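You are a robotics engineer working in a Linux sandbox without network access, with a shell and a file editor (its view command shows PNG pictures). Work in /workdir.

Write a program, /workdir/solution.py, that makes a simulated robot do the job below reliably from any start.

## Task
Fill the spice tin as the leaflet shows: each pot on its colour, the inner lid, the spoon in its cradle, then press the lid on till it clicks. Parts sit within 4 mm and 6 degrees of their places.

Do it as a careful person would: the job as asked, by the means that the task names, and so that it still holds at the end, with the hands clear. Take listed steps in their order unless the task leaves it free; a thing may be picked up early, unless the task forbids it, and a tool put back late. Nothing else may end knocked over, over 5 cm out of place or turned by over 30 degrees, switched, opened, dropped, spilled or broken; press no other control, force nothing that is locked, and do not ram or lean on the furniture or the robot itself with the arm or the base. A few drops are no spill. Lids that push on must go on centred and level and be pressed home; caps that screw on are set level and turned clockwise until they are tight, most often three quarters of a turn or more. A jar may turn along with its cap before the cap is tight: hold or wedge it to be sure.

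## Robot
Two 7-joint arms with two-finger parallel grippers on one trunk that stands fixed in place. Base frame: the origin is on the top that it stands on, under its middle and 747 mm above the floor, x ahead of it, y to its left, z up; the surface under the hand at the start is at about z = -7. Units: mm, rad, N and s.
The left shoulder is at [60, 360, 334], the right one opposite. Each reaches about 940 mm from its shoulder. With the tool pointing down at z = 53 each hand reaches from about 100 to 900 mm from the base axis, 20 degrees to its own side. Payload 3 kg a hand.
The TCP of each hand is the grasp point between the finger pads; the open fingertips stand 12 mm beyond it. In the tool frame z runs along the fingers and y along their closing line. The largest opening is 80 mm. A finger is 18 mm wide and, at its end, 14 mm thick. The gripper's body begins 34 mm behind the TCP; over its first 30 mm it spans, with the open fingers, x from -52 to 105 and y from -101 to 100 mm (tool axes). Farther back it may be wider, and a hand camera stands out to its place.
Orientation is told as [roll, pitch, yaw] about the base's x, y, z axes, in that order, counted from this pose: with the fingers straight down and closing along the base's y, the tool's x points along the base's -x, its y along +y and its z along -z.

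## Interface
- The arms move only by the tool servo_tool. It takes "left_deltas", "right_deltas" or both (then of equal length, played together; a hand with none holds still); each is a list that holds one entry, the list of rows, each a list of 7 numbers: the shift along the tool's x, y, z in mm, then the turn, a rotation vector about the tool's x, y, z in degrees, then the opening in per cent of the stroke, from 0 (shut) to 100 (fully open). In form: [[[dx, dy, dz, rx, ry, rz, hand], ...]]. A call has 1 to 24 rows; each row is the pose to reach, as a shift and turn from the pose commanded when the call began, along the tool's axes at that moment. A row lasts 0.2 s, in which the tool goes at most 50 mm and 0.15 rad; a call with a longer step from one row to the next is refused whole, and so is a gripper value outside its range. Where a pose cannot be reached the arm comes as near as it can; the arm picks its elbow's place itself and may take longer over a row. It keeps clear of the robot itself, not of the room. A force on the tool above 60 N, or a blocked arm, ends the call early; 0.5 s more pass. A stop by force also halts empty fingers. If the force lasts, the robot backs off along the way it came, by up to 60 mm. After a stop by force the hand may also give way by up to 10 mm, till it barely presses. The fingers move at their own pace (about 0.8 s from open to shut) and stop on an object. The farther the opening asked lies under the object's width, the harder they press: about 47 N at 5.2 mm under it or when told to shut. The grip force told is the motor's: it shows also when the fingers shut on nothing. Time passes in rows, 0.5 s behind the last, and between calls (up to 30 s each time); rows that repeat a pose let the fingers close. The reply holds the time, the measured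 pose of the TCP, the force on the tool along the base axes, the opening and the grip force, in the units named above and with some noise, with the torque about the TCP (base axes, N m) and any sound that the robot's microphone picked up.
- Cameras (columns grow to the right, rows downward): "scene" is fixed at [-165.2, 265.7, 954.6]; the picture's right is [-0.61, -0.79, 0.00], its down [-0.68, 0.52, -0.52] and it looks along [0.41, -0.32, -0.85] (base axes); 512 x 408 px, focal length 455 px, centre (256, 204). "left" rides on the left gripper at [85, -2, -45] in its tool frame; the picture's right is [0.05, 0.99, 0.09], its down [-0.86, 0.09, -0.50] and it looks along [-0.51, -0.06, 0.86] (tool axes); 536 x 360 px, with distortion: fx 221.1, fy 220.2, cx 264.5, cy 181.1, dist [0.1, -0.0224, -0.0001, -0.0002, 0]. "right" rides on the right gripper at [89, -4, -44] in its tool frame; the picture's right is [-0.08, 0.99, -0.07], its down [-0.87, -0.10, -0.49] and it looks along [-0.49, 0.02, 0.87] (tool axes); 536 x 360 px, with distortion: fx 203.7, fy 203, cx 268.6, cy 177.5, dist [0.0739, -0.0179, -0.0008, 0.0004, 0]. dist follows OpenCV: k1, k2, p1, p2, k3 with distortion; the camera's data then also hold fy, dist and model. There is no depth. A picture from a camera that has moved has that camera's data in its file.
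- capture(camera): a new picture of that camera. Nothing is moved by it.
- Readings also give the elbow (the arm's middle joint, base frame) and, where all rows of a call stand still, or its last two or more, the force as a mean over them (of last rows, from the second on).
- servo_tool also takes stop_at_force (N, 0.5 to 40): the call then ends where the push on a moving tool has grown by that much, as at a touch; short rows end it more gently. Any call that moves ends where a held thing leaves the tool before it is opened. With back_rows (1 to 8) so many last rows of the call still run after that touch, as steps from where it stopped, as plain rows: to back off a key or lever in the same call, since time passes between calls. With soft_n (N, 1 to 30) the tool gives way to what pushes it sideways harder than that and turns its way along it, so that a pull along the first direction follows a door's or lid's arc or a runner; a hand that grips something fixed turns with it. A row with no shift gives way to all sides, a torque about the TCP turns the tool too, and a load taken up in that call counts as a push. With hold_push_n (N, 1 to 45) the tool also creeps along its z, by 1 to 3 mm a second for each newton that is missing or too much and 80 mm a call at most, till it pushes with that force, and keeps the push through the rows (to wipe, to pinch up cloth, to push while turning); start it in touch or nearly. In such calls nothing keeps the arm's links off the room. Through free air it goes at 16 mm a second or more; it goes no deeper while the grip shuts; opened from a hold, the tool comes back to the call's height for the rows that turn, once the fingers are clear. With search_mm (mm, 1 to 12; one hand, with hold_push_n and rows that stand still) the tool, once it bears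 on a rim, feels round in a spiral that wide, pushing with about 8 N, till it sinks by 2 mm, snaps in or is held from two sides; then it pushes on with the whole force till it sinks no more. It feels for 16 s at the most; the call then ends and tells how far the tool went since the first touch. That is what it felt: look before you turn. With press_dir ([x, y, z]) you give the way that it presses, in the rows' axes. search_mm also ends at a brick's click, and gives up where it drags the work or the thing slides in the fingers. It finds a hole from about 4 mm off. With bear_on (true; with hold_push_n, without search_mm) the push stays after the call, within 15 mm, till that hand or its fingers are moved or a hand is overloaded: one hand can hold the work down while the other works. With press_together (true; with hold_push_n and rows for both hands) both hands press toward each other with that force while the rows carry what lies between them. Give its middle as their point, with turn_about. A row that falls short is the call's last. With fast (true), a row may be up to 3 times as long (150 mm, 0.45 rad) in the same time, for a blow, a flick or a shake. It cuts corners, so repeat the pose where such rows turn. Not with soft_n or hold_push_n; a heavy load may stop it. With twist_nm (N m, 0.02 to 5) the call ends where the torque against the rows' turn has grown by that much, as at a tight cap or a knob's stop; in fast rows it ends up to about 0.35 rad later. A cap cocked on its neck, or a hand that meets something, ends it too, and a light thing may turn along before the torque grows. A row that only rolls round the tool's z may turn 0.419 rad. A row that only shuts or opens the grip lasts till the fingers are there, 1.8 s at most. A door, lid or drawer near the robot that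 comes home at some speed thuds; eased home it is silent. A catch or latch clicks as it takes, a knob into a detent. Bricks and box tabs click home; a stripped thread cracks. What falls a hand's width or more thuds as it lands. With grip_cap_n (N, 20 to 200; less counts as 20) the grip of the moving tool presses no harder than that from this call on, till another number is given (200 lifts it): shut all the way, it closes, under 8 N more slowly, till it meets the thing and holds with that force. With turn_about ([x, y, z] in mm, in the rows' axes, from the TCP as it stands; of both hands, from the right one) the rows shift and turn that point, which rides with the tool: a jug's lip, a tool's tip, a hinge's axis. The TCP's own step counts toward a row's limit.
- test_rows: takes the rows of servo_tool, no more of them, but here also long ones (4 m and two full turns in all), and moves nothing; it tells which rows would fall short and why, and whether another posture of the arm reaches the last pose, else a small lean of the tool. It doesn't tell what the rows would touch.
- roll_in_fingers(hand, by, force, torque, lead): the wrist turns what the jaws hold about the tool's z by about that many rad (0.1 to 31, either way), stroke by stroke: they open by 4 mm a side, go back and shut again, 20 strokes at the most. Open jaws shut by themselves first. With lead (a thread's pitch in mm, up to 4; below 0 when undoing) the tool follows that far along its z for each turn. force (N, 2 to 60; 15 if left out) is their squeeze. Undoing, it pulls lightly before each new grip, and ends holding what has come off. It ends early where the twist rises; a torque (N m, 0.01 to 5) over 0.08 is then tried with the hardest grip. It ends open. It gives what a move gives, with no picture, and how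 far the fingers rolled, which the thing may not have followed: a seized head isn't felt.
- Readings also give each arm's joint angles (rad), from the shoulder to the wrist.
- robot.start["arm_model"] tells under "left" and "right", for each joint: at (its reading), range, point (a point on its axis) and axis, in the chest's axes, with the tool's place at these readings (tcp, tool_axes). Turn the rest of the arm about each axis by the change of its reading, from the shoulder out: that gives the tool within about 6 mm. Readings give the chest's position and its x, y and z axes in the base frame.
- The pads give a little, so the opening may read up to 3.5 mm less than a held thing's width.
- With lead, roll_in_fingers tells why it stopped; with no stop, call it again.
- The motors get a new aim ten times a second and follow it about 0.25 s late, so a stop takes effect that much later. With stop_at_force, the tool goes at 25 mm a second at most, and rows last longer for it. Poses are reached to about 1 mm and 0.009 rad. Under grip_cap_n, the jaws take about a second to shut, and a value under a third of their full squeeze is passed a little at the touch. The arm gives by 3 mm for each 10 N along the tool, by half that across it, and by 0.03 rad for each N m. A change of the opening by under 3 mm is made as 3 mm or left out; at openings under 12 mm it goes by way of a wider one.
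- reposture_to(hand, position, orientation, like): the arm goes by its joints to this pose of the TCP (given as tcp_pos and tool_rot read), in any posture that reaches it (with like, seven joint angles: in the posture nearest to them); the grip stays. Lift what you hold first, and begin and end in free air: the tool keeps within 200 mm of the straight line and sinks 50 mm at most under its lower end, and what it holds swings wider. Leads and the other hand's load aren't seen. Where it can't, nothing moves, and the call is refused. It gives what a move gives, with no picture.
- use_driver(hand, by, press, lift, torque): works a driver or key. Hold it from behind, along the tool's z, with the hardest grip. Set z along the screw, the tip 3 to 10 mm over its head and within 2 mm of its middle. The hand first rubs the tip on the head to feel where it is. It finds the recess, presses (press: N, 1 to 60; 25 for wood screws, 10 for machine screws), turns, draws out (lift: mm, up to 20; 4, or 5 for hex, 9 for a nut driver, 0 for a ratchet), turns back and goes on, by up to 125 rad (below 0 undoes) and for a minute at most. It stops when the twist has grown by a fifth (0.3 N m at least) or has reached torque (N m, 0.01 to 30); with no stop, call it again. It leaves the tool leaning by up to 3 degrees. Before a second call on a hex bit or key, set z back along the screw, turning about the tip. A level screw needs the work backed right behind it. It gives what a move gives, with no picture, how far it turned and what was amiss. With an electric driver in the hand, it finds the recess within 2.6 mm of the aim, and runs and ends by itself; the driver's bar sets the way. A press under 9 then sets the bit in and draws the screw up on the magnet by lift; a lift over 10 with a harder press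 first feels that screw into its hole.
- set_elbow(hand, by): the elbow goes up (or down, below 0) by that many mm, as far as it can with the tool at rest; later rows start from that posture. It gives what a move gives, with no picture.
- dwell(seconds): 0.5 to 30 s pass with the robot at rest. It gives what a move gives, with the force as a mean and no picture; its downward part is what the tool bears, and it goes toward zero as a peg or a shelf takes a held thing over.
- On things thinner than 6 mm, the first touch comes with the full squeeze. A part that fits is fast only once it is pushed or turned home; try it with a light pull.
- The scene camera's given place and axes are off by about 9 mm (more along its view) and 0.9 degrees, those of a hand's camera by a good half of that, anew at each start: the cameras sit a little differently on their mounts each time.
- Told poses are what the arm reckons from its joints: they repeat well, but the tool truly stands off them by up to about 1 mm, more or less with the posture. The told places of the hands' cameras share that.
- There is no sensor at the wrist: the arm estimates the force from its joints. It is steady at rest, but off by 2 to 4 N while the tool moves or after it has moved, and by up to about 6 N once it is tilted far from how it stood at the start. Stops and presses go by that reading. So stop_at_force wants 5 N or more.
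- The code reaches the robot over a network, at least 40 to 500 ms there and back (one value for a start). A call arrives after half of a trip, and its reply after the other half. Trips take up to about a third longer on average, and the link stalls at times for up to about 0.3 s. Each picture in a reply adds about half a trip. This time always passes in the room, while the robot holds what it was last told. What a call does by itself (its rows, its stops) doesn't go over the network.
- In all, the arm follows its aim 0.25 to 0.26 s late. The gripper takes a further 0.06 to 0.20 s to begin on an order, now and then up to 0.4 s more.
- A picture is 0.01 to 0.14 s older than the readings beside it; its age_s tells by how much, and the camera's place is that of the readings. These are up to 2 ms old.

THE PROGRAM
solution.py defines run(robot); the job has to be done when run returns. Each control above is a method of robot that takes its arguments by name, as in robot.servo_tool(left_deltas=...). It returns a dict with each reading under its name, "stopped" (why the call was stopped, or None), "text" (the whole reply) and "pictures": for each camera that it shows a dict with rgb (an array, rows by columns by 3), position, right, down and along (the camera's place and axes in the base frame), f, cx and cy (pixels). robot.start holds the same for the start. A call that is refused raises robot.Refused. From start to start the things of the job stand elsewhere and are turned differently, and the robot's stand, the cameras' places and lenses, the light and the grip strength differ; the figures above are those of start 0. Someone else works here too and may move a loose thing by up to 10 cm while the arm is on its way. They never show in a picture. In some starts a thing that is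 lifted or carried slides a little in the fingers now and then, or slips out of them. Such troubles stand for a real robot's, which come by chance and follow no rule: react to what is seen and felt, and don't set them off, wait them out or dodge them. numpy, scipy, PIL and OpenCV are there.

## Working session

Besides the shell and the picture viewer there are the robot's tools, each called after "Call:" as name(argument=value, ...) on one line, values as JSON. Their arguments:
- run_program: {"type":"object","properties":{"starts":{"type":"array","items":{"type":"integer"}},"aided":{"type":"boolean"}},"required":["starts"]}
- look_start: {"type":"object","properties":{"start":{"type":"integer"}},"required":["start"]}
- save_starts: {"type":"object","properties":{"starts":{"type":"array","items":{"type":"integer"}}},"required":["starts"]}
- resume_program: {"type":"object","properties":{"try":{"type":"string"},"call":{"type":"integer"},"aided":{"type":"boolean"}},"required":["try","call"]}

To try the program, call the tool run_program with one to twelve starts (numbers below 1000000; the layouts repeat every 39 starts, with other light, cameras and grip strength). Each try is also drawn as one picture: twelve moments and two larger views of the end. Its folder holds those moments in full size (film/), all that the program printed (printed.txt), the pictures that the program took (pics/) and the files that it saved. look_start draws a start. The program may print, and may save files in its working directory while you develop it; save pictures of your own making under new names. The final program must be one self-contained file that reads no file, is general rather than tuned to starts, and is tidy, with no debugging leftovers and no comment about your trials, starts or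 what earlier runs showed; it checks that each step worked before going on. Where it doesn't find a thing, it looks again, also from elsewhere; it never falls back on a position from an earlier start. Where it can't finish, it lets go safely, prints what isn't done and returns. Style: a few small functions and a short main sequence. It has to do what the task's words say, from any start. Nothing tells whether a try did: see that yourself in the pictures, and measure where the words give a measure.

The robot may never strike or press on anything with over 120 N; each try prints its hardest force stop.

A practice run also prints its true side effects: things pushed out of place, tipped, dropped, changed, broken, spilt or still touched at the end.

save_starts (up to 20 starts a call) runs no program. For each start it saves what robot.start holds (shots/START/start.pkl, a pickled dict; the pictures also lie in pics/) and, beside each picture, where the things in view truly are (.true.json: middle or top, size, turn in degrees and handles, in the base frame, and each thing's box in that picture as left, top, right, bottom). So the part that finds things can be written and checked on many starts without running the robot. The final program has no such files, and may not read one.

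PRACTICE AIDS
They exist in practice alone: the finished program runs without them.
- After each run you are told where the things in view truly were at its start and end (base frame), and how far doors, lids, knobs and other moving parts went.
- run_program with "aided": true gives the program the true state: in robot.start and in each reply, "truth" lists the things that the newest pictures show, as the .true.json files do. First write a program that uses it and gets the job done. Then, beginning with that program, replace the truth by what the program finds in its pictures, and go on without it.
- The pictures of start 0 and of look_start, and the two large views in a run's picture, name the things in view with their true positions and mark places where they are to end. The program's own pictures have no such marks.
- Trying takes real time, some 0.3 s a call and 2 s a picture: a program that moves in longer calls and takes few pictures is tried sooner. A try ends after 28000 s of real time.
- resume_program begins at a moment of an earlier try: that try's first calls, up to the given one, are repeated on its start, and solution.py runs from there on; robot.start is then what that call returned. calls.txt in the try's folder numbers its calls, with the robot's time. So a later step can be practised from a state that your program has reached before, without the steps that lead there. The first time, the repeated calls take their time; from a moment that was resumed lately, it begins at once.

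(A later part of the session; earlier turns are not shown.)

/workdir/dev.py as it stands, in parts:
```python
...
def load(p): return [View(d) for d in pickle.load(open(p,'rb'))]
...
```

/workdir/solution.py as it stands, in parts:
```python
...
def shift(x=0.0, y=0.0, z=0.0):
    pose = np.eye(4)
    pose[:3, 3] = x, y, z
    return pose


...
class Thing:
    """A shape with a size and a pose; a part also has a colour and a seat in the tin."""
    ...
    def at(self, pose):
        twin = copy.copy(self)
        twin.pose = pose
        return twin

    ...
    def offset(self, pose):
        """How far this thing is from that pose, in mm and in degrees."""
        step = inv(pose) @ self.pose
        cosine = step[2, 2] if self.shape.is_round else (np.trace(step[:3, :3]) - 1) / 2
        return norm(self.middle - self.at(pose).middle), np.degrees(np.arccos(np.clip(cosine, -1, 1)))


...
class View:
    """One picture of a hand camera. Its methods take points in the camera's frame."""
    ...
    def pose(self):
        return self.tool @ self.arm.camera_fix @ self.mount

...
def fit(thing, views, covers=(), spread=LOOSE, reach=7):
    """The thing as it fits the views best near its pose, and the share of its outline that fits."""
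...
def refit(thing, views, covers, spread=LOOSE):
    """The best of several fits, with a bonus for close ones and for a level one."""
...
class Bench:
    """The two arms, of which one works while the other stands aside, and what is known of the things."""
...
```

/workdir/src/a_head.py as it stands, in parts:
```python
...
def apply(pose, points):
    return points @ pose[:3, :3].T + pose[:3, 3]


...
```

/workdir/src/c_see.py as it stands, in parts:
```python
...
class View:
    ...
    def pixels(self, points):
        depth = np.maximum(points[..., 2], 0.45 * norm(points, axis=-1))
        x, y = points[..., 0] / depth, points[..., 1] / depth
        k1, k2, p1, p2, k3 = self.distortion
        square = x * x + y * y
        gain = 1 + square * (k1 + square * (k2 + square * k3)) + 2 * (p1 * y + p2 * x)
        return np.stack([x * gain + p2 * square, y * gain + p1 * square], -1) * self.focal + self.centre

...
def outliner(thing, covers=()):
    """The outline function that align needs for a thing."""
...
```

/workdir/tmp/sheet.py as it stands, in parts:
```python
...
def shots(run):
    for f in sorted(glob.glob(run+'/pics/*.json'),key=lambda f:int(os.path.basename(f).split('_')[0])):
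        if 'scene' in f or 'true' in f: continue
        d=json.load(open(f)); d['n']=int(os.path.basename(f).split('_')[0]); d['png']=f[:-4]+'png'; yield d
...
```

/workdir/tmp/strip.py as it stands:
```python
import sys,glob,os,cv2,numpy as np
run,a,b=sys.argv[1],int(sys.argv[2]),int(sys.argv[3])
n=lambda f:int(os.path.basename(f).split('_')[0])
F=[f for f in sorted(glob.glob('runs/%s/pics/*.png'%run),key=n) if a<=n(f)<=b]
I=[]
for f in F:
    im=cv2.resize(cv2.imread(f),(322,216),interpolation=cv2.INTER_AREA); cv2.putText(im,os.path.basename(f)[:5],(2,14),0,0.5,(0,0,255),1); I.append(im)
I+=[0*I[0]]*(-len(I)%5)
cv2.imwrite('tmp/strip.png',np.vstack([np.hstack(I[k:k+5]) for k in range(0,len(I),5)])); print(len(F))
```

View /workdir/tmp/sheet_056.png

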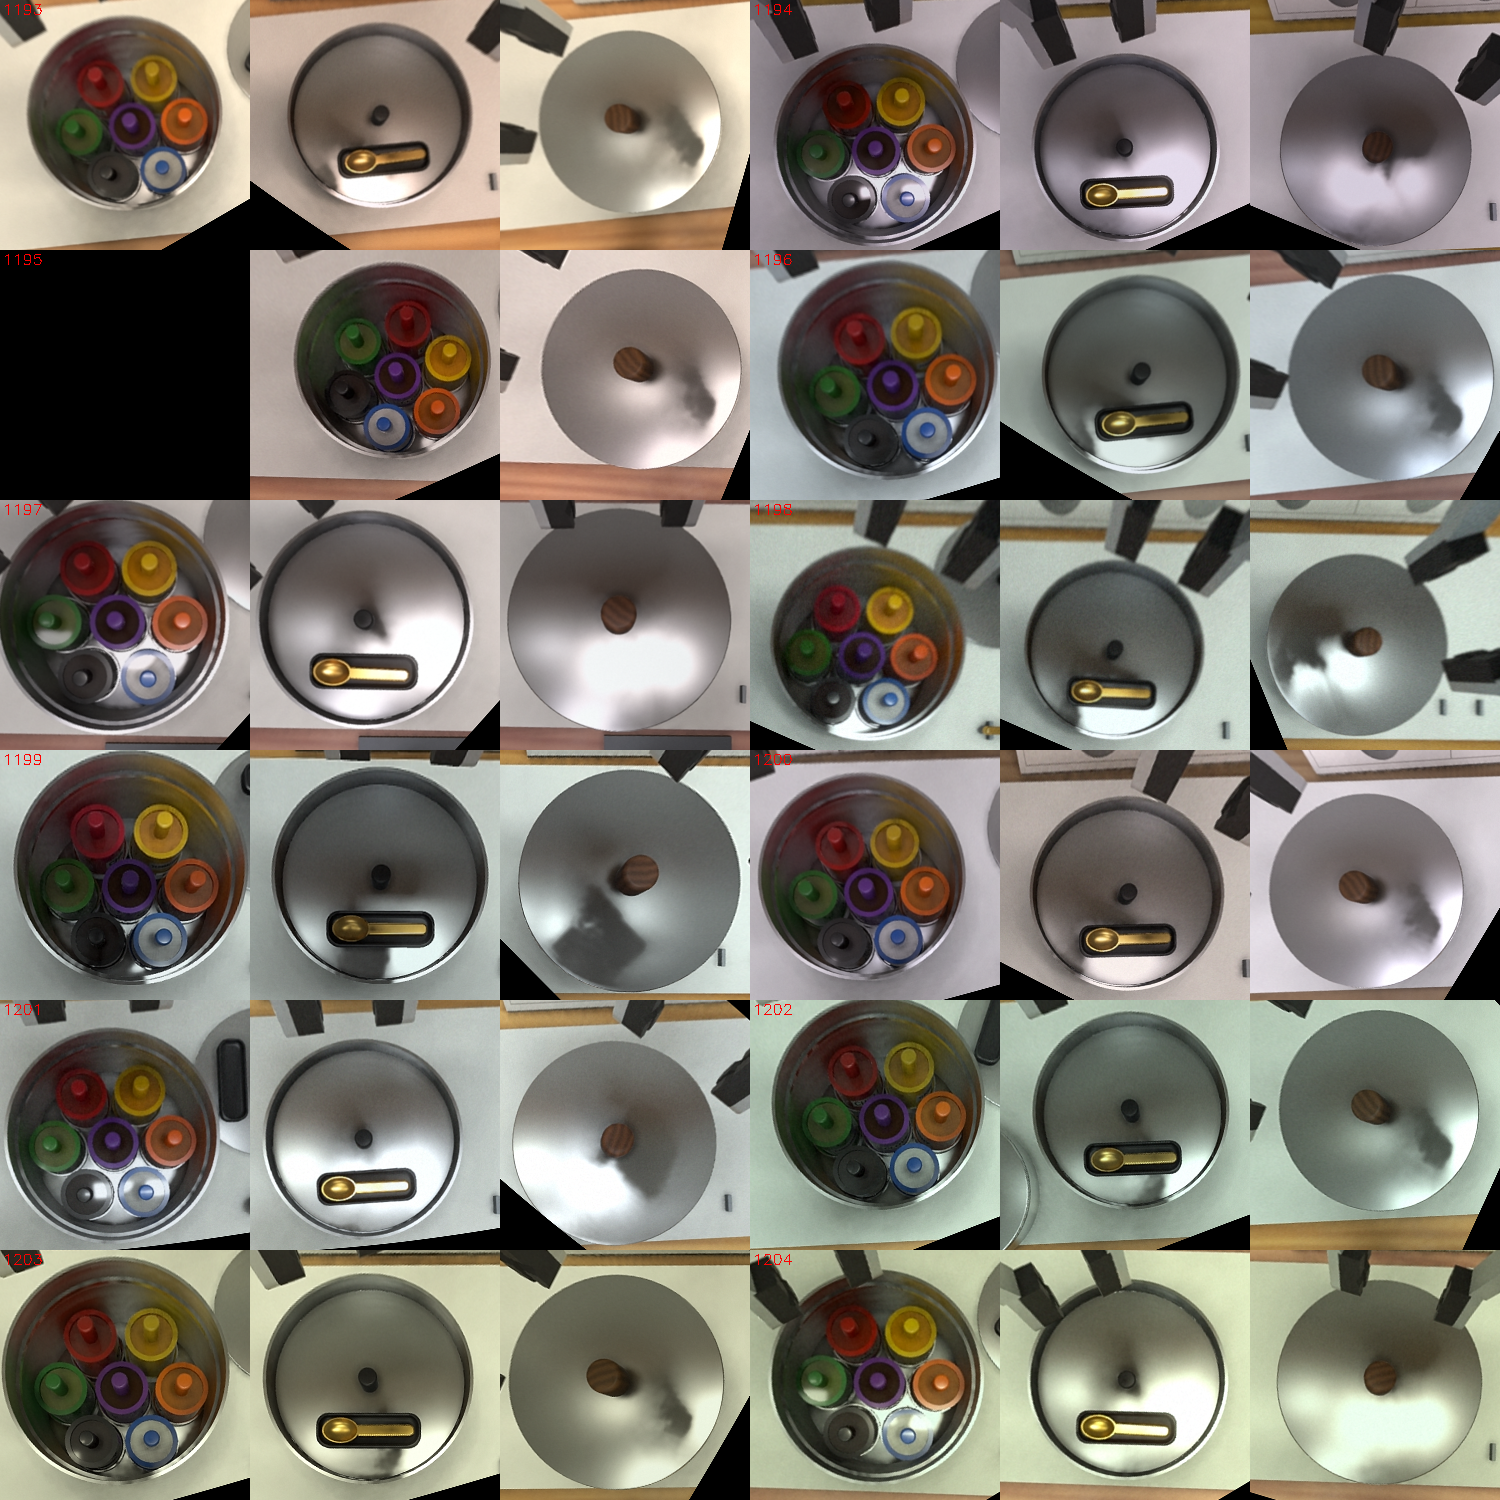

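```bash
cd /workdir && ls runs/056_start1195/pics | grep png | head -50 | tr '\n' ' '; python3 tmp/strip.py 056_start1195 60 215; cat mk.sh; ls src; cat src/*dev* 2>/dev/null | head -120
```

```text
000_left.png 000_right.png 000_scene.png 004_left.png 008_left.png 011_left.png 019_right.png 023_right.png 026_right.png 032_right.png 035_right.png 039_right.png 043_right.png 046_right.png 050_right.png 058_left.png 062_left.png 066_left.png 069_left.png 073_left.png 078_left.png 084_left.png 094_left.png 102_left.png 111_left.png 119_left.png 127_left.png 135_left.png 143_left.png 151_left.png 167_left.png 170_left.png 174_left.png 177_left.png 180_left.png 184_left.png 190_left.png 198_left.png 205_left.png 208_left.png 212_left.png 217_left.png 226_left.png 232_left.png 235_left.png 239_left.png 245_left.png 250_left.png 253_left.png 256_left.png 25
#!/bin/bash
cd /workdir; cat src/[a-h]_*.py > solution.py; [ "$1" = dev ] && cat src/z_tail.py >> solution.py; [ -n "$2" ] && cat $2 >> solution.py; python3 -m py_compile solution.py; wc -l solution.py
a_head.py
b_parts.py
c_see.py
d_arm.py
e_bench.py
exp_common.py
explore_arm.py
f_find.py
g_job.py
z_tail.py
```

View /workdir/tmp/strip.png

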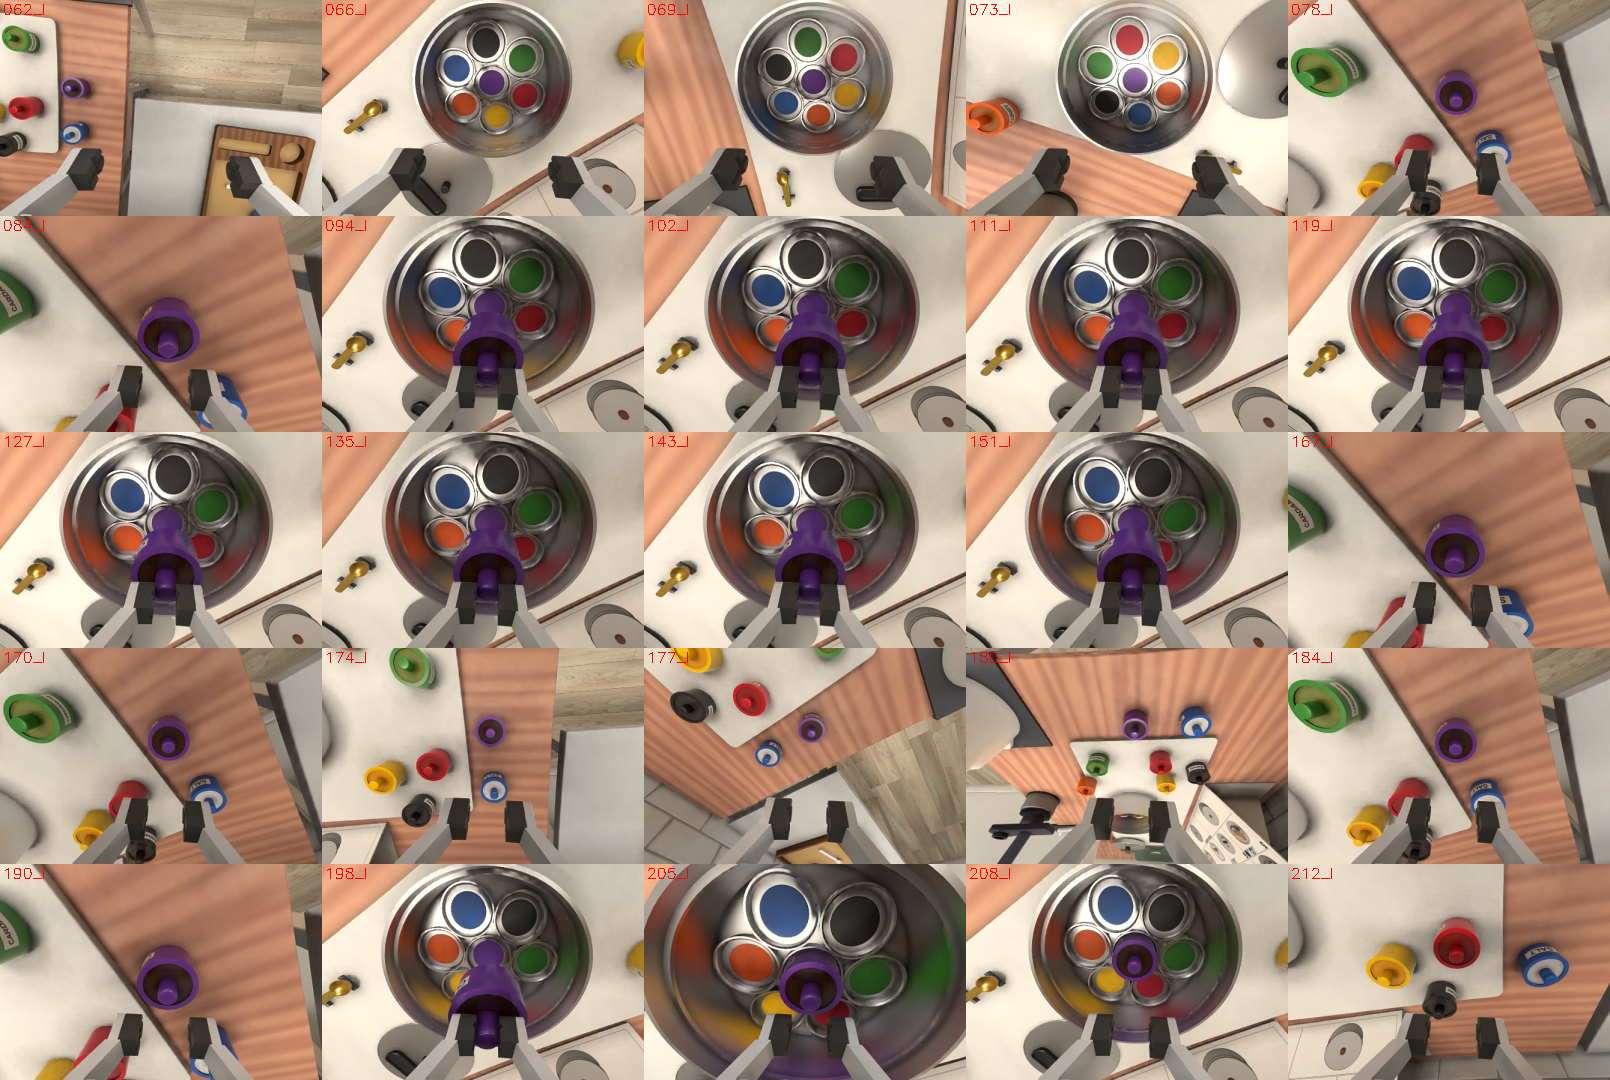

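```bash
cd /workdir && cat src/z_tail.py; cat ed.py; cat lg.py; python3 - <<'E'
import cv2,numpy as np
R='runs/056_start1195/pics/'
I=[cv2.resize(cv2.imread(R+'%03d_left.png'%n)[120:340,180:360],None,fx=3,fy=3,interpolation=cv2.INTER_CUBIC) for n in (94,151,198)]
cv2.imwrite('tmp/a.png',np.hstack(I))
E
```

```text
# ======== development log
import pickle as _pk, time as _tm, traceback as _tb
np.set_printoptions(precision=1, suppress=True, linewidth=200)
_LOG = open('log.txt', 'w'); _S = dict(clock=0, truth={}, shots=[], bench=None)
def _log(*a): print('%6.1f' % _S['clock'], *a, file=_LOG, flush=True)
def _desc(t): return '%s c%s yaw%.1f tilt%.1f' % (t.name, t.middle, np.degrees(heading(t.pose)), np.degrees(np.arccos(min(1, t.pose[2, 2])))) if t.pose is not None else t.name + ' MISSING'
def _true(t):
    n = {'tin': 'steel spice tin', 'lid': 'spice tin lid', 'inner lid': 'flat inner lid', 'spoon': 'brass spice spoon'}.get(t.name, t.name.replace(' pot', ' spice pot'))
    x = _S['truth'].get(n)
    if not x: return ''
    if t.pose is None: return 'TRUE %s tilt %s' % (x['centre'], x['tilt'])
    return 'ERR %s%s ttilt %s' % (t.middle - x['centre'], '' if t.shape.is_round else ' dyaw %.1f' % np.degrees(wrap(heading(t.pose) - np.radians(x['yaw']))), x['tilt'])
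def _extra(r): return ' | '.join(l for l in r['text'].split('\n') if not l.startswith(('left_', 'right_', 'chest', 'left joints', 'right joints', 'clock')))[:230].replace('the force on the tool changed by as much as was asked; the commanded pose now lies on the row\'s line, as far along as the tool got', 'TOUCH')
class _Spy:
    def __init__(s, r): s.r = r; s.start = r.start; s.Refused = r.Refused
    def __getattr__(s, name):
        def call(**k):
            try: r = getattr(s.r, name)(**k)
            except s.Refused as e: _log('   REFUSED', name, e); raise
            _S['clock'] = r.get('clock', _S['clock'])
            side = k.get('hand') or k.get('camera') or ('left' if 'left_deltas' in k else 'right')
            if name == 'capture':
                _S['truth'].update({t['name']: t for t in r.get('truth') or []})
                b = _S['bench']; a = [a for a in b.arms if a.side == side][0]
                d = dict(r['pictures'][side], side=side, tool=a.pose, opening=a.opening, truth=r.get('truth'), tag=_S['clock'], fix=a.camera_fix, white=a.white,
                         things={t.name: t.pose for t in [b.tin] + b.parts if t}, scale=b.tin and b.tin.scale, seated=[t.name for t in b.seated], layout=b.layout)
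                d['rgb'] = cv2.imencode('.png', d['rgb'])[1]; _S['shots'].append(d)
            elif name == 'test_rows':
                if 'short' in r['text']: _log('     test', r['text'][:200])
            else:
                _log('    ', name[:5], side[0], np.array(r[side + '_tcp_pos']), 'rot', np.degrees(r[side + '_tool_rot']).round(), 'F', np.array(r[side + '_force']), 'w', r[side + '_opening'], 'q', np.array(r[side + '_joint angles']), _extra(r))
            return r
        return call
def _wrap(name, before=None, after=None):
    f = globals()[name]
    def g(*a, **k):
        if before: _log(before(*a, **k))
        t0 = _tm.process_time(); r = f(*a, **k)
        if after: _log(after(r, *a, **k), '(%.1fs)' % (_tm.process_time() - t0))
        return r
    globals()[name] = g
_fit = refit
def refit(*a, **k):
    r = _fit(*a, **k); _S['score'] = r[1]; _S['mm'] = -1; return r
_mm = mismatch
def mismatch(*a):
    _S['mm'] = _mm(*a); return _S['mm']
_wrap('track', after=lambda r, b, t, *a, **k: '  track%s #%d %s sc%.2f mm%.2f %s %s' % (' held' * (t is b.arm.load), len(_S['shots']) - 1, 'ok' if r else 'LOST', _S['score'], _S['mm'], _desc(t), _true(t)))
_wrap('seek', after=lambda r, b, t, *a: '  SEEK #%d %s %s %s' % (len(_S['shots']) - 1, r, _desc(t), _true(t)))
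_wrap('measure_tin', after=lambda r, *a: '  measure s%.3f sc%.2f %s %s' % (r[0].scale, r[1], _desc(r[0]), _true(r[0])))
_wrap('find_everything', after=lambda r, b: 'FOUND\n' + '\n'.join('         found %s %s' % (_desc(t), _true(t)) for t in [b.tin] + b.parts))
_wrap('put_in', before=lambda b, p, unsure: ('PUT ' if unsure or p.offset(b.goal(p))[0] > 3.3 else 'ok ') + p.name)
_wrap('next_step', after=lambda r, b, p: '  move %s' % r.arm.side + ('' if r.stop is None else ' STOPOVER %s %s c%.0f' % (r.part.name[:3], r.stop[:3, 3], r.cost)))
_wrap('lower', after=lambda r, b, p, g, *a: '  lower %s dz %.1f' % ('ok' if r else 'JAM', p.pose[2, 3] - g[2, 3]))
_wrap('is_seated', after=lambda r, b, p: '  seated? %s %s' % (r, np.array(p.offset(b.goal(p)))))
def _tinit(s, m): Exception.__init__(s, m); _log('TROUBLE', m)
Trouble.__init__ = _tinit
_binit = Bench.__init__
def _bi(s, r): _binit(s, r); _S['bench'] = s
Bench.__init__ = _bi
_run = run
def run(robot):
    try: _run(_Spy(robot))
    except Exception: _log(_tb.format_exc()); print(_tb.format_exc()[-600:])
    _log('END cpu', _tm.process_time()); _pk.dump(_S['shots'], open('shots.pkl', 'wb'))
def sub(f,a,b):
    f='/workdir/src/'+f+'.py'; s=open(f).read(); assert s.count(a)==1,(f,a,s.count(a)); open(f,'w').write(s.replace(a,b))
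def func(f,name,new):
    """replace a def (top level or method) by new text"""
    import re
    f='/workdir/src/'+f+'.py'; L=open(f).read().split('\n')
    i=[k for k,l in enumerate(L) if re.match(r'\s*def '+name+r'\(',l)]; assert len(i)==1,(name,i); i=i[0]
    ind=len(L[i])-len(L[i].lstrip()); j=i+1
    while j<len(L) and (not L[j].strip() or len(L[j])-len(L[j].lstrip())>ind): j+=1
    while not L[j-1].strip(): j-=1
    if not new:
        while j<len(L) and not L[j].strip(): j+=1
    L[i:j]=new.strip('\n').split('\n') if new else []; open(f,'w').write('\n'.join(L))
#!/usr/bin/env python3
"""compact summary of dev logs"""
import sys,re,glob,numpy as np
for d in sorted(sum((glob.glob(f'/workdir/runs/{a}*') for a in sys.argv[1:]),[])):
    print('==',d.split('/')[-1]); line=''; errs=[]; tests=0
    for l in open(d+'/log.txt'):
        w=l.split()
        if not w: continue
        if 'PUT' in l: print(line,end='\n' if len(line)>100 else ' | '); line='%s %s:'%(w[0][:-2],w[2][:3]); continue
        m=re.search(r'ERR \[([^]]*)\]',l); e=np.abs(np.array(m.group(1).split(),float)).max() if m else 0
        if ' test ' in l: tests+=1; continue
        if tests and w[1] not in('servo',): line+=' t%d'%tests; tests=0
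        if ' measure ' in l: line+=' %s/%s'%(w[2],w[3])
        elif w[0]=='found':
            if e>4 or 'MISSING' in l: line+=' ['+' '.join(w[1:])+']'
        elif ' track' in l:
            m=re.search(r'track( held)? #(\d+) (\w+) sc(\S+) mm(\S+) (\w+)',l); h,n,ok,sc,mm,nm=m.groups()
            tl=re.search(r' tilt(\S+).*ttilt (\d+)',l); dt=abs(float(tl.group(1))-float(tl.group(2))) if tl else 0
            if ok=='LOST' and (sc=='0.00' or e>15): line+=' -'
            elif ok=='LOST' or e>(3.7 if nm=='lid' else 2.4) or float(sc)<.45 or float(mm)>.5 or dt>3: line+=' {#%s %s%s %s sc%s mm%s e%.1f dt%.0f}'%(n,nm,h or '',ok,sc,mm,e,dt)
        elif 'SEEK' in l: line+=' <SEEK %s %s %s e%.0f tilt%s>'%(w[2],w[3][0],w[4],e,'/'.join(re.findall(r'tilt ?(\d+)',l)))
        elif len(w)>1 and w[1]=='move': line+=' '+(w[2][0].upper() if 'STOP' not in l else ' '.join(w[2:-1]))
        elif ' lower' in l and w[2]=='ok' and abs(float(w[4]))<1.6: pass
        elif ' lower' in l: line+=' %s%s'%('dz' if w[2]=='ok' else 'JAM',w[4])
        elif 'seated?' in l:
            v=np.array(re.search(r'\[([^]]*)\]',l).group(1).split(),float)
            x=' %s%.1f/%.1f'%('=' if w[2]=='True' else 'NOT',*v)
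            if v[0]<30 and (v[0]>1.7 or v[1]>2) and not line.endswith(x): line+=x
        elif 'TROUBLE' in l and 'held thing left' in l: pass
        elif 'TROUBLE' in l or 'REFUSED' in l: line+=' !!'+' '.join(w[:1]+w[2:]).replace('the ','')[:110]+'!!'
        elif 'held thing left' in l: line+=' SLIP'
        elif len(w)>1 and w[1]=='repos': pass
        elif 'heard' in l: line+=' ('+re.search(r'heard: [^|]*',l).group(0).strip()+')'
        elif 'END' in l: line+=' END '+w[0]+' cpu '+w[3][:4]
        elif len(w)>1 and w[1] not in('servo','FOUND','ok'): line+='\n'+l.rstrip()
    print(line)
```

View /workdir/tmp/a.png

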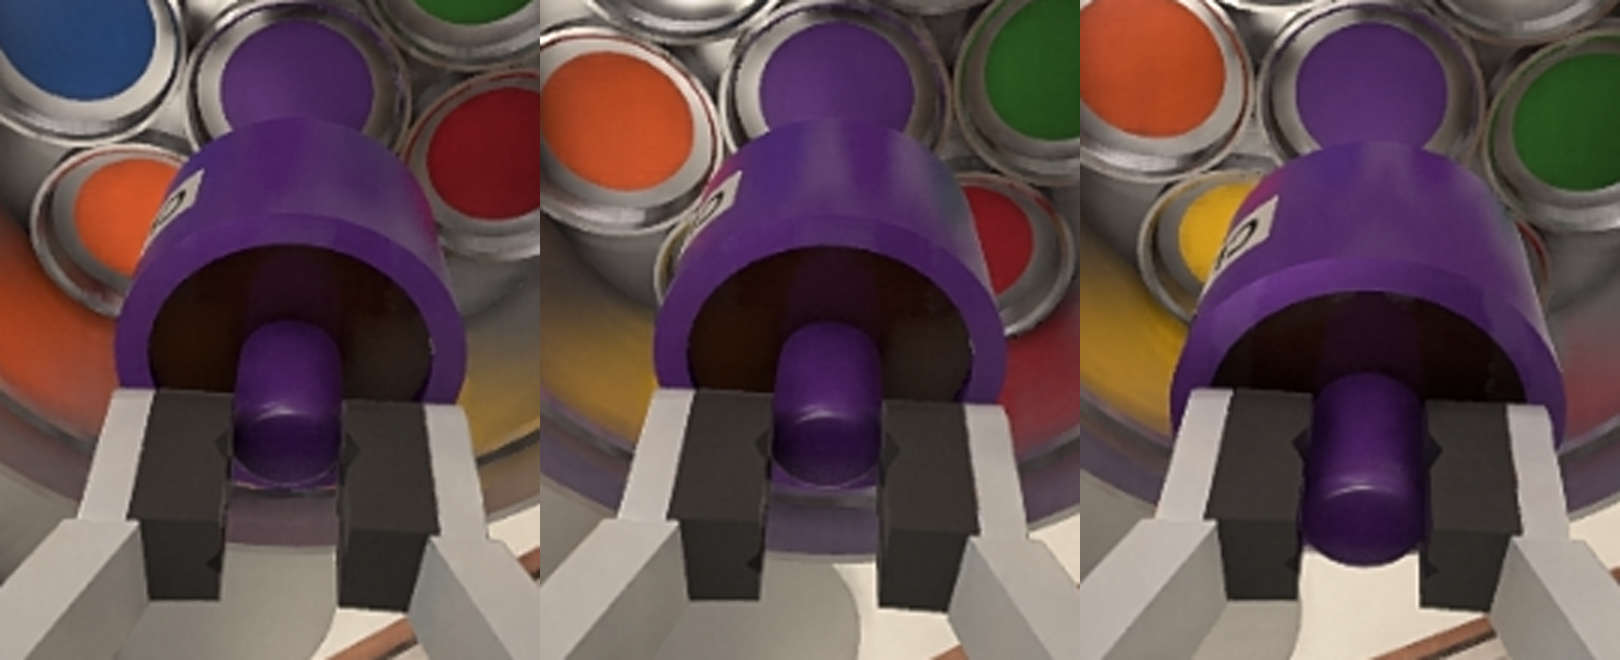

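```bash
cd /workdir && cat > tmp/stop1.py <<'E'

_pi = put_in
def put_in(b, p, unsure):
    _pi(b, p, unsure)
    raise SystemError('early end')
NUDGES = NUDGES[:2]
E
./mk.sh dev tmp/stop1.py; grep -h "track held" runs/0[2-5]*/log.txt | awk '{print $5,$6,$8}' | sed 's/sc//' | awk '{k=$1" "$3" "int($2*10); c[k]++} END{for(k in c) print k,c[k]}' | sort | tr '\n' ';'; echo; grep -H "track held" runs/0[1-5]*/log.txt | grep LOST | cut -c1-190 | tail -20
```

```text
1436 solution.py
LOST lid 3 1;LOST spoon 0 2;LOST spoon 1 4;LOST spoon 2 2;LOST spoon 3 2;LOST spoon 4 1;ok black 5 37;ok black 6 53;ok black 7 4;ok blue 6 18;ok blue 7 81;ok blue 8 5;ok green 5 10;ok green 6 74;ok green 7 55;ok inner 5 4;ok inner 6 13;ok inner 7 62;ok inner 8 8;ok lid 4 4;ok lid 5 23;ok lid 6 15;ok lid 7 43;ok lid 8 27;ok orange 5 1;ok orange 6 35;ok orange 7 55;ok orange 8 11;ok purple 5 12;ok purple 6 46;ok purple 7 38;ok purple 8 1;ok red 5 4;ok red 6 39;ok red 7 61;ok red 8 2;ok spoon 4 8;ok spoon 5 40;ok spoon 6 37;ok spoon 7 28;ok yellow 6 17;ok yellow 7 68;ok yellow 8 11;
runs/020_start12/log.txt: 852.0   track held #109 LOST sc0.17 mm-1.00 spoon c[425.  204.3 138.8] yaw-88.7 tilt0.3 ERR [-0.   5.3  2.8] dyaw 0.3 ttilt 91 (0.0s)
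runs/020_start12/log.txt: 862.5   track held #110 LOST sc0.06 mm-1.00 spoon c[426.6 204.  139.1] yaw-89.1 tilt0.4 ERR [-0.4  6.   3.1] dyaw -0.1 ttilt 91 (0.0s)
runs/020_start12/log.txt: 873.3   track held #111 LOST sc0.09 mm-1.00 spoon c[425.8 204.6 139.8] yaw-88.9 tilt0.2 ERR [-0.2  5.6  2.8] dyaw 0.1 ttilt 90 (0.0s)
runs/021_start3/log.txt: 463.2   track held #66 LOST sc0.25 mm-1.00 spoon c[265.  380.  141.8] yaw-86.5 tilt0.2 ERR [ 0.   1.  -1.2] dyaw 0.5 ttilt 0 (0.0s)
runs/029_start12/log.txt: 596.3   track held #72 LOST sc0.35 mm-1.00 lid c[330.9 -36.9 131.7] yaw-88.8 tilt0.1 ERR [-0.1  0.1 -1.3] ttilt 0 (0.1s)
runs/029_start18/log.txt: 476.7   track held #63 LOST sc0.38 mm-1.00 spoon c[289.8 -69.7 135.3] yaw-95.7 tilt0.4 ERR [-0.2 -0.7 -0.7] dyaw 0.3 ttilt 1 (0.0s)
runs/030_start115/log.txt: 535.5   track held #70 LOST sc0.39 mm-1.00 spoon c[383.  183.1 135.6] yaw-83.3 tilt0.3 ERR [ 1.  -1.9  3.6] dyaw -2.3 ttilt 6 (0.0s)
runs/031_start124/log.txt: 510.9   track held #2 LOST sc0.19 mm-1.00 spoon c[401.9 131.2 140.8] yaw-94.2 tilt0.3 ERR [ -1.1 -16.8   2.8] dyaw -0.2 ttilt 4 (0.0s)
runs/032_start160/log.txt: 646.9   track held #91 LOST sc0.14 mm-1.00 spoon c[431.7 132.9 140. ] yaw-95.2 tilt0.1 ERR [ -1.3 -13.1   4. ] dyaw 0.8 ttilt 6 (0.1s)
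runs/032_start163/log.txt: 497.1   track held #63 LOST sc0.13 mm-1.00 spoon c[402.9 131.7 139.6] yaw-93.9 tilt0.3 ERR [ -2.1 -14.3   3.6] dyaw 0.1 ttilt 6 (0.1s)
runs/032_start193/log.txt: 461.0   track held #63 LOST sc0.41 mm-1.00 spoon c[381.1 184.1 133.7] yaw-83.4 tilt0.2 ERR [ 1.1 -3.9  3.7] dyaw -1.4 ttilt 6 (0.0s)
runs/051_start1129/log.txt: 524.9   track held #86 LOST sc0.25 mm-1.00 spoon c[260.7 -72.8 135.3] yaw-83.5 tilt0.2 ERR [-1.3  6.2 -2.7] dyaw 0.5 ttilt 2 (0.0s)
```

Call:
run_program(starts=[1195], aided=true)

```text
start 1195: the program ran to its end; ended at 228 s after 143 calls; force stops 0; side effects: none; picture: runs/057_start1195/film.png
truly, at the start (base frame, mm): yellow spice pot middle [432.0, 124.0, 31.0], turned 33.0 degrees; red spice pot middle [415.0, 214.0, 31.0], turned -30.0 degrees; green spice pot middle [262.0, 215.0, 31.0], turned 172.0 degrees; black spice pot middle [508.0, 168.0, 31.0], turned -164.0 degrees; blue spice pot middle [477.0, 316.0, 20.0], turned -86.0 degrees; orange spice pot middle [204.0, 119.0, 31.0], turned 28.0 degrees; purple spice pot middle [362.0, 321.0, 20.0], turned -46.0 degrees; flat inner lid middle [431.0, -265.0, 15.0], turned -7.0 degrees; brass spice spoon middle [244.0, -265.0, 17.0], turned -92.0 degrees; leaflet middle [646.0, -133.0, 127.0], turned -90.0 degrees; steel spice tin middle [333.0, -68.0, 41.0], turned -92.0 degrees; white prep board middle [360.0, -145.0, 4.0], turned -92.0 degrees
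truly, at the end (base frame, mm): yellow spice pot middle [432.0, 124.0, 31.0], turned 33.0 degrees; red spice pot middle [415.0, 214.0, 31.0], turned -30.0 degrees; green spice pot middle [262.0, 215.0, 31.0], turned 172.0 degrees; black spice pot middle [508.0, 168.0, 31.0], turned -164.0 degrees; blue spice pot middle [477.0, 316.0, 20.0], turned -86.0 degrees; orange spice pot middle [204.0, 119.0, 31.0], turned 28.0 degrees; purple spice pot middle [333.0, -69.0, 35.0], turned -59.0 degrees; flat inner lid middle [431.0, -265.0, 15.0], turned -7.0 degrees; brass spice spoon middle [244.0, -265.0, 17.0], turned -92.0 degrees; spice tin lid middle [248.0, -521.0, 25.0], turned 5.0 degrees; steel spice tin middle [333.0, -68.0, 41.0], turned -92.0 degrees; white prep board middle [360.0, -145.0, 4.0], turned -92.0 degrees; leaflet middle [646.0, -133.0, 127.0], turned -90.0 degrees; green t-shirt middle [407.0, -811.0, -3.0], its own corners (two of the hem, then the upper outer ends) [[251.0, -1012.0, -4.0], [552.0, -1020.0, -3.0], [640.0, -717.0, -2.0], [180.0, -704.0, -2.0]], the middle of its top edge [412.0, -631.0, -4.0], 100% lying open
Mishap with the purple pot: the way to the purple pot has changed.
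Mishap with the purple pot: the left arm stopped: stopped in row 7 (left hand): the held thing left the tool; the commanded pose is now the measured one.
Traceback (most recent call last):
  File "solution.py", line 1428, in run
    try: _run(_Spy(robot))
         ~~~~^^^^^^^^^^^^^
  File "solution.py", line 1355, in run
    put_in_layer(bench, layer)
    ~~~~~~~~~~~~^^^^^^^^^^^^^^
  File "solution.py", line 1342, in put_in_layer
    put_in(bench, part, unsure=part.pose is None)
    ~~~~~~^^^^^^^^^^^^^^^^^^^^^^^^^^^^^^^^^^^^^^^
  File "solution.py", line 1435, in put_in
    raise SystemError('early end')
SystemError: early end
```

```bash
cd /workdir && ./mk.sh && grep -v " test " runs/057_start1195/log.txt | grep -A60 PUT | grep -v "servo" | cut -c1-200; cat > tmp/ih.py <<'E'
import pickle,json,sys,cv2,numpy as np
sys.path.insert(0,'.')
import solution as S
np.set_printoptions(precision=1,suppress=True,linewidth=200)
class R: start=pickle.load(open('shots/0/start.pkl','rb'))
def told(p):
    t=np.eye(4); t[:3]=np.column_stack([p[k] for k in("right","down","along","position")]); return t
sh=pickle.load(open('runs/057_start1195/shots.pkl','rb'))
held=[d for d in sh if d['opening']<20][-1]
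b=S.Bench(R); a=b.arms[0]; a.camera_fix=held['fix']; a.white=held['white']
mount=S.inv(held['tool'])@told(held); rel=S.inv(held['tool'])@held['things']['purple pot']
print(rel,held['scale'],held['opening'])
for n in (94,102,151,198):
    f='runs/056_start1195/pics/%03d_left.'%n
    p=json.load(open(f+'json')); p['rgb']=cv2.imread(f+'png')[...,::-1]; a.pose=told(p)@S.inv(mount); a.opening=held['opening']; v=S.View(a,p)
    pot=S.Thing('p',S.POT,held['scale'],a.pose@rel)
    print(n,a.pose[:3,3],a.pose[:3,2])
    r,q=S.refit(pot,[v],[],S.IN_HAND); print('  refit',r.middle-pot.middle,round(q,2))
    for dz in (0,3,6,9,12,15):
        r,q=S.fit(pot.at(S.shift(z=-dz)@pot.pose),[v],[],S.IN_HAND,3); print('   ',dz,r.middle-pot.middle,round(q,2),round(r.offset(pot.pose)[1],1))
E
python3 tmp/ih.py
```

```text
1363 solution.py
  84.3 PUT purple pot
  84.3   seated? False [390.1   0. ] (0.0s)
  84.3   move left (0.3s)
 120.4   track #17 ok sc0.85 mm0.15 purple pot c[363.  320.6  19. ] yaw4.1 tilt0.0 ERR [ 1.  -0.4 -1. ] ttilt 0 (0.1s)
 126.3   track #18 LOST sc0.45 mm2.10 purple pot c[363.  320.6  19. ] yaw4.1 tilt0.0 ERR [ 50.  -70.4  -1. ] ttilt 0 (0.1s)
 126.3 TROUBLE the way to the purple pot has changed
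 140.9   SEEK #23 True purple pot c[313.5 391.6  19. ] yaw-5.7 tilt0.0 ERR [ 0.5  0.6 -1. ] ttilt 0 (1.2s)
 140.9   track #23 ok sc0.69 mm0.25 tin c[333.8 -65.3  41. ] yaw-91.2 tilt0.0 ERR [0.8 2.7 0. ] dyaw 0.8 ttilt 0 (0.2s)
 140.9   seated? False [457.6   0. ] (0.0s)
 140.9   move left (0.3s)
 147.5   track #24 ok sc0.88 mm0.17 purple pot c[313.6 391.6  19. ] yaw-5.8 tilt0.0 ERR [ 0.6  0.6 -1. ] ttilt 0 (0.1s)
 153.5   track #25 ok sc0.91 mm0.21 purple pot c[313.5 391.7  19. ] yaw-5.9 tilt0.0 ERR [ 0.5  0.7 -1. ] ttilt 0 (0.1s)
 163.3 TROUBLE the left arm stopped: stopped in row 7 (left hand): the held thing left the tool; the commanded pose is now the measured one
 184.5   SEEK #29 True purple pot c[392.4 334.3  19. ] yaw-1.0 tilt0.0 ERR [ 0.4  0.3 -1. ] ttilt 0 (1.2s)
 184.5   track #29 LOST sc0.00 mm-1.00 tin c[333.8 -65.3  41. ] yaw-91.2 tilt0.0 ERR [0.8 2.7 0. ] dyaw 0.8 ttilt 0 (0.0s)
 191.6   track #30 ok sc0.91 mm0.25 tin c[333.7 -68.   41. ] yaw-91.6 tilt0.0 ERR [ 0.7 -0.   0. ] dyaw 0.4 ttilt 0 (0.2s)
 191.6   seated? False [406.9   0. ] (0.0s)
 191.6   move left (0.3s)
 196.2   track #31 ok sc0.73 mm0.21 purple pot c[392.1 334.3  19. ] yaw-1.2 tilt0.0 ERR [ 0.1  0.3 -1. ] ttilt 0 (0.1s)
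 202.2   track #32 ok sc0.77 mm0.19 purple pot c[392.2 334.3  19. ] yaw-0.5 tilt0.0 ERR [ 0.2  0.3 -1. ] ttilt 0 (0.1s)
 215.3   track #33 ok sc0.76 mm0.25 tin c[333.7 -67.9  41. ] yaw-91.7 tilt0.0 ERR [0.7 0.1 0. ] dyaw 0.3 ttilt 0 (0.3s)
 215.3   track held #33 ok sc0.76 mm-1.00 purple pot c[333.8 -68.  111.1] yaw-91.8 tilt1.0 ERR [ 0.8 -0.   0.1] ttilt 0 (0.0s)
 223.0   lower ok dz 0.6 (0.1s)
[[-1.   0.  -0.  -0.6]
 [ 0.   1.   0.   0. ]
 [ 0.  -0.  -1.  48.3]
 [ 0.   0.   0.   1. ]] 0.9462561631699208 13.9
94 [334.5 -67.4 139.4] [-0.1  0.1 -1. ]
  refit [  0.5  -0.9 -12.2] 0.36
    0 [ 1.6 -0.7 -2.5] 0.17 1.0
    3 [ 1.7 -0.8 -2.6] 0.19 0.8
    6 [  0.9  -1.3 -11. ] 0.34 0.4
    9 [  0.5  -0.9 -12.4] 0.37 1.0
    12 [  0.4  -0.8 -12.3] 0.34 0.8
    15 [  0.4  -0.8 -12.4] 0.34 0.9
102 [328.5 -63.7 137. ] [-0.1  0.1 -1. ]
  refit [  0.3  -0.4 -12.1] 0.35
    0 [ 1.4  0.3 -0. ] 0.2 0.7
    3 [ 1.3 -0.4 -5.1] 0.15 0.7
    6 [ 1.  -1.1 -8.8] 0.21 0.3
    9 [  0.3  -0.6 -12.1] 0.31 0.6
    12 [  0.4  -0.5 -12.3] 0.36 0.8
    15 [  0.5  -0.5 -12.4] 0.37 0.8
151 [322.3 -46.5 137.2] [-0.1  0.1 -1. ]
  refit [  0.3  -0.7 -11.7] 0.34
    0 [ 0.1 -1.8 -1.5] 0.23 0.9
    3 [-0.  -1.4 -6. ] 0.22 0.9
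    6 [ 0.1 -1.1 -9.6] 0.28 0.9
    9 [  0.5  -0.7 -11.9] 0.37 0.7
    12 [  0.5  -0.8 -11.9] 0.37 0.8
    15 [  0.6  -0.9 -12.1] 0.38 0.7
198 [319.7 -45.  139.7] [-0.1  0.1 -1. ]
  refit [ 0.6 -0.6  0.1] 0.34
    0 [ 0.6 -0.6  0.1] 0.31 0.7
    3 [ 0.5 -0.5 -2.2] 0.41 1.0
    6 [ 0.6 -0.8 -2.9] 0.42 0.9
    9 [  0.1  -0.4 -10.2] 0.24 0.4
    12 [  0.   0. -10.] 0.25 0.6
    15 [  0.2  -0.4 -16.8] 0.19 0.3
```

```bash
cd /workdir && cat >> tmp/ih.py <<'E'
def draw(v,raw,things):
    im=cv2.resize(np.ascontiguousarray(raw[...,::-1]),None,fx=3,fy=3,interpolation=cv2.INTER_CUBIC)
    for t,c in things:
        pl=S.inv(v.pose)@t.frame; P,_=S.outliner(t)(v,pl)
        for u in v.pixels(S.apply(pl,P)): cv2.circle(im,tuple(np.round(u*3+1).astype(int).tolist()),2,c,-1)
    return im[360:1020,540:1080]
I=[]
for n in (0,94,198):
    if n:
        f='runs/056_start1195/pics/%03d_left.'%n
        p=json.load(open(f+'json')); p['rgb']=cv2.imread(f+'png')[...,::-1]
    else: p=dict(held); p['rgb']=cv2.imdecode(p['rgb'],1)
    a.pose=told(p)@S.inv(mount); v=S.View(a,p); pot=S.Thing('p',S.POT,held['scale'],a.pose@rel)
    up=pot.at(S.shift(*a.pose[:3,3])@S.shift(z=-48.3))
    r,q=S.refit(pot,[v],[],S.IN_HAND); r2,q2=S.refit(up,[v],[],S.IN_HAND); r3,q3=S.fit(r2,[v],[],S.LOOSE,5)
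    print(n,np.degrees(np.arccos(-a.pose[2,2])),q,q2,q3,r2.middle-up.middle,r3.middle-up.middle,r3.offset(up.pose))
    for dz in (0,3,6,9,12,15):
        r4,q=S.fit(up.at(S.shift(z=-dz)@up.pose),[v],[],S.IN_HAND,3); print('   ',dz,r4.middle-up.middle,round(q,2))
    I.append(draw(v,p['rgb'],[(r2,(0,255,0)),(r3,(0,255,255))]))
cv2.imwrite('tmp/a.png',np.hstack(I))
E
python3 tmp/ih.py | tail -21
```

```text
0 0.11459155902399143 0.7600079815496098 0.7288616294110263 0.7686970928393373 [-0.1 -0.2 -6.1] [-0.2 -0.3 -6.1] (np.float64(6.06765090355903), np.float64(1.4613045047881268))
    0 [-0.1 -0.2 -5.5] 0.55
    3 [-0.1 -0.2 -6.1] 0.72
    6 [-0.1 -0.2 -6.1] 0.73
    9 [-0.1 -0.2 -6.2] 0.72
    12 [-0.2 -0.2 -6.2] 0.72
    15 [ -0.2  -0.3 -13.3] 0.31
94 9.80758729694191 0.3550405335323564 0.30059078999917316 0.35982698141818953 [ 0.1 -0.3 -2.1] [ 0.5 -0.5 -2.4] (np.float64(2.541961596865733), np.float64(2.4134285140278884))
    0 [ 0.1 -0.3 -2.1] 0.3
    3 [ 0.2 -0.3 -2.3] 0.3
    6 [  0.3  -0.4 -10.9] 0.75
    9 [  0.3  -0.4 -10.9] 0.76
    12 [  0.5  -0.6 -12. ] 0.71
    15 [  0.5  -0.6 -12. ] 0.72
198 10.101245869174784 0.3427734804833878 0.701226370279514 0.6814214506623696 [-0.6  0.4  0.5] [-0.7  0.4  0.7] (np.float64(1.0829260621583743), np.float64(0.584886163213885))
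    0 [-0.6  0.4  0.5] 0.7
    3 [-0.6  0.4  0.5] 0.69
    6 [-0.4  0.2 -9.5] 0.39
    9 [ -0.3   0.3 -10.2] 0.37
    12 [ -0.2   0.3 -10.4] 0.34
    15 [ -0.3   0.3 -10.4] 0.34
```

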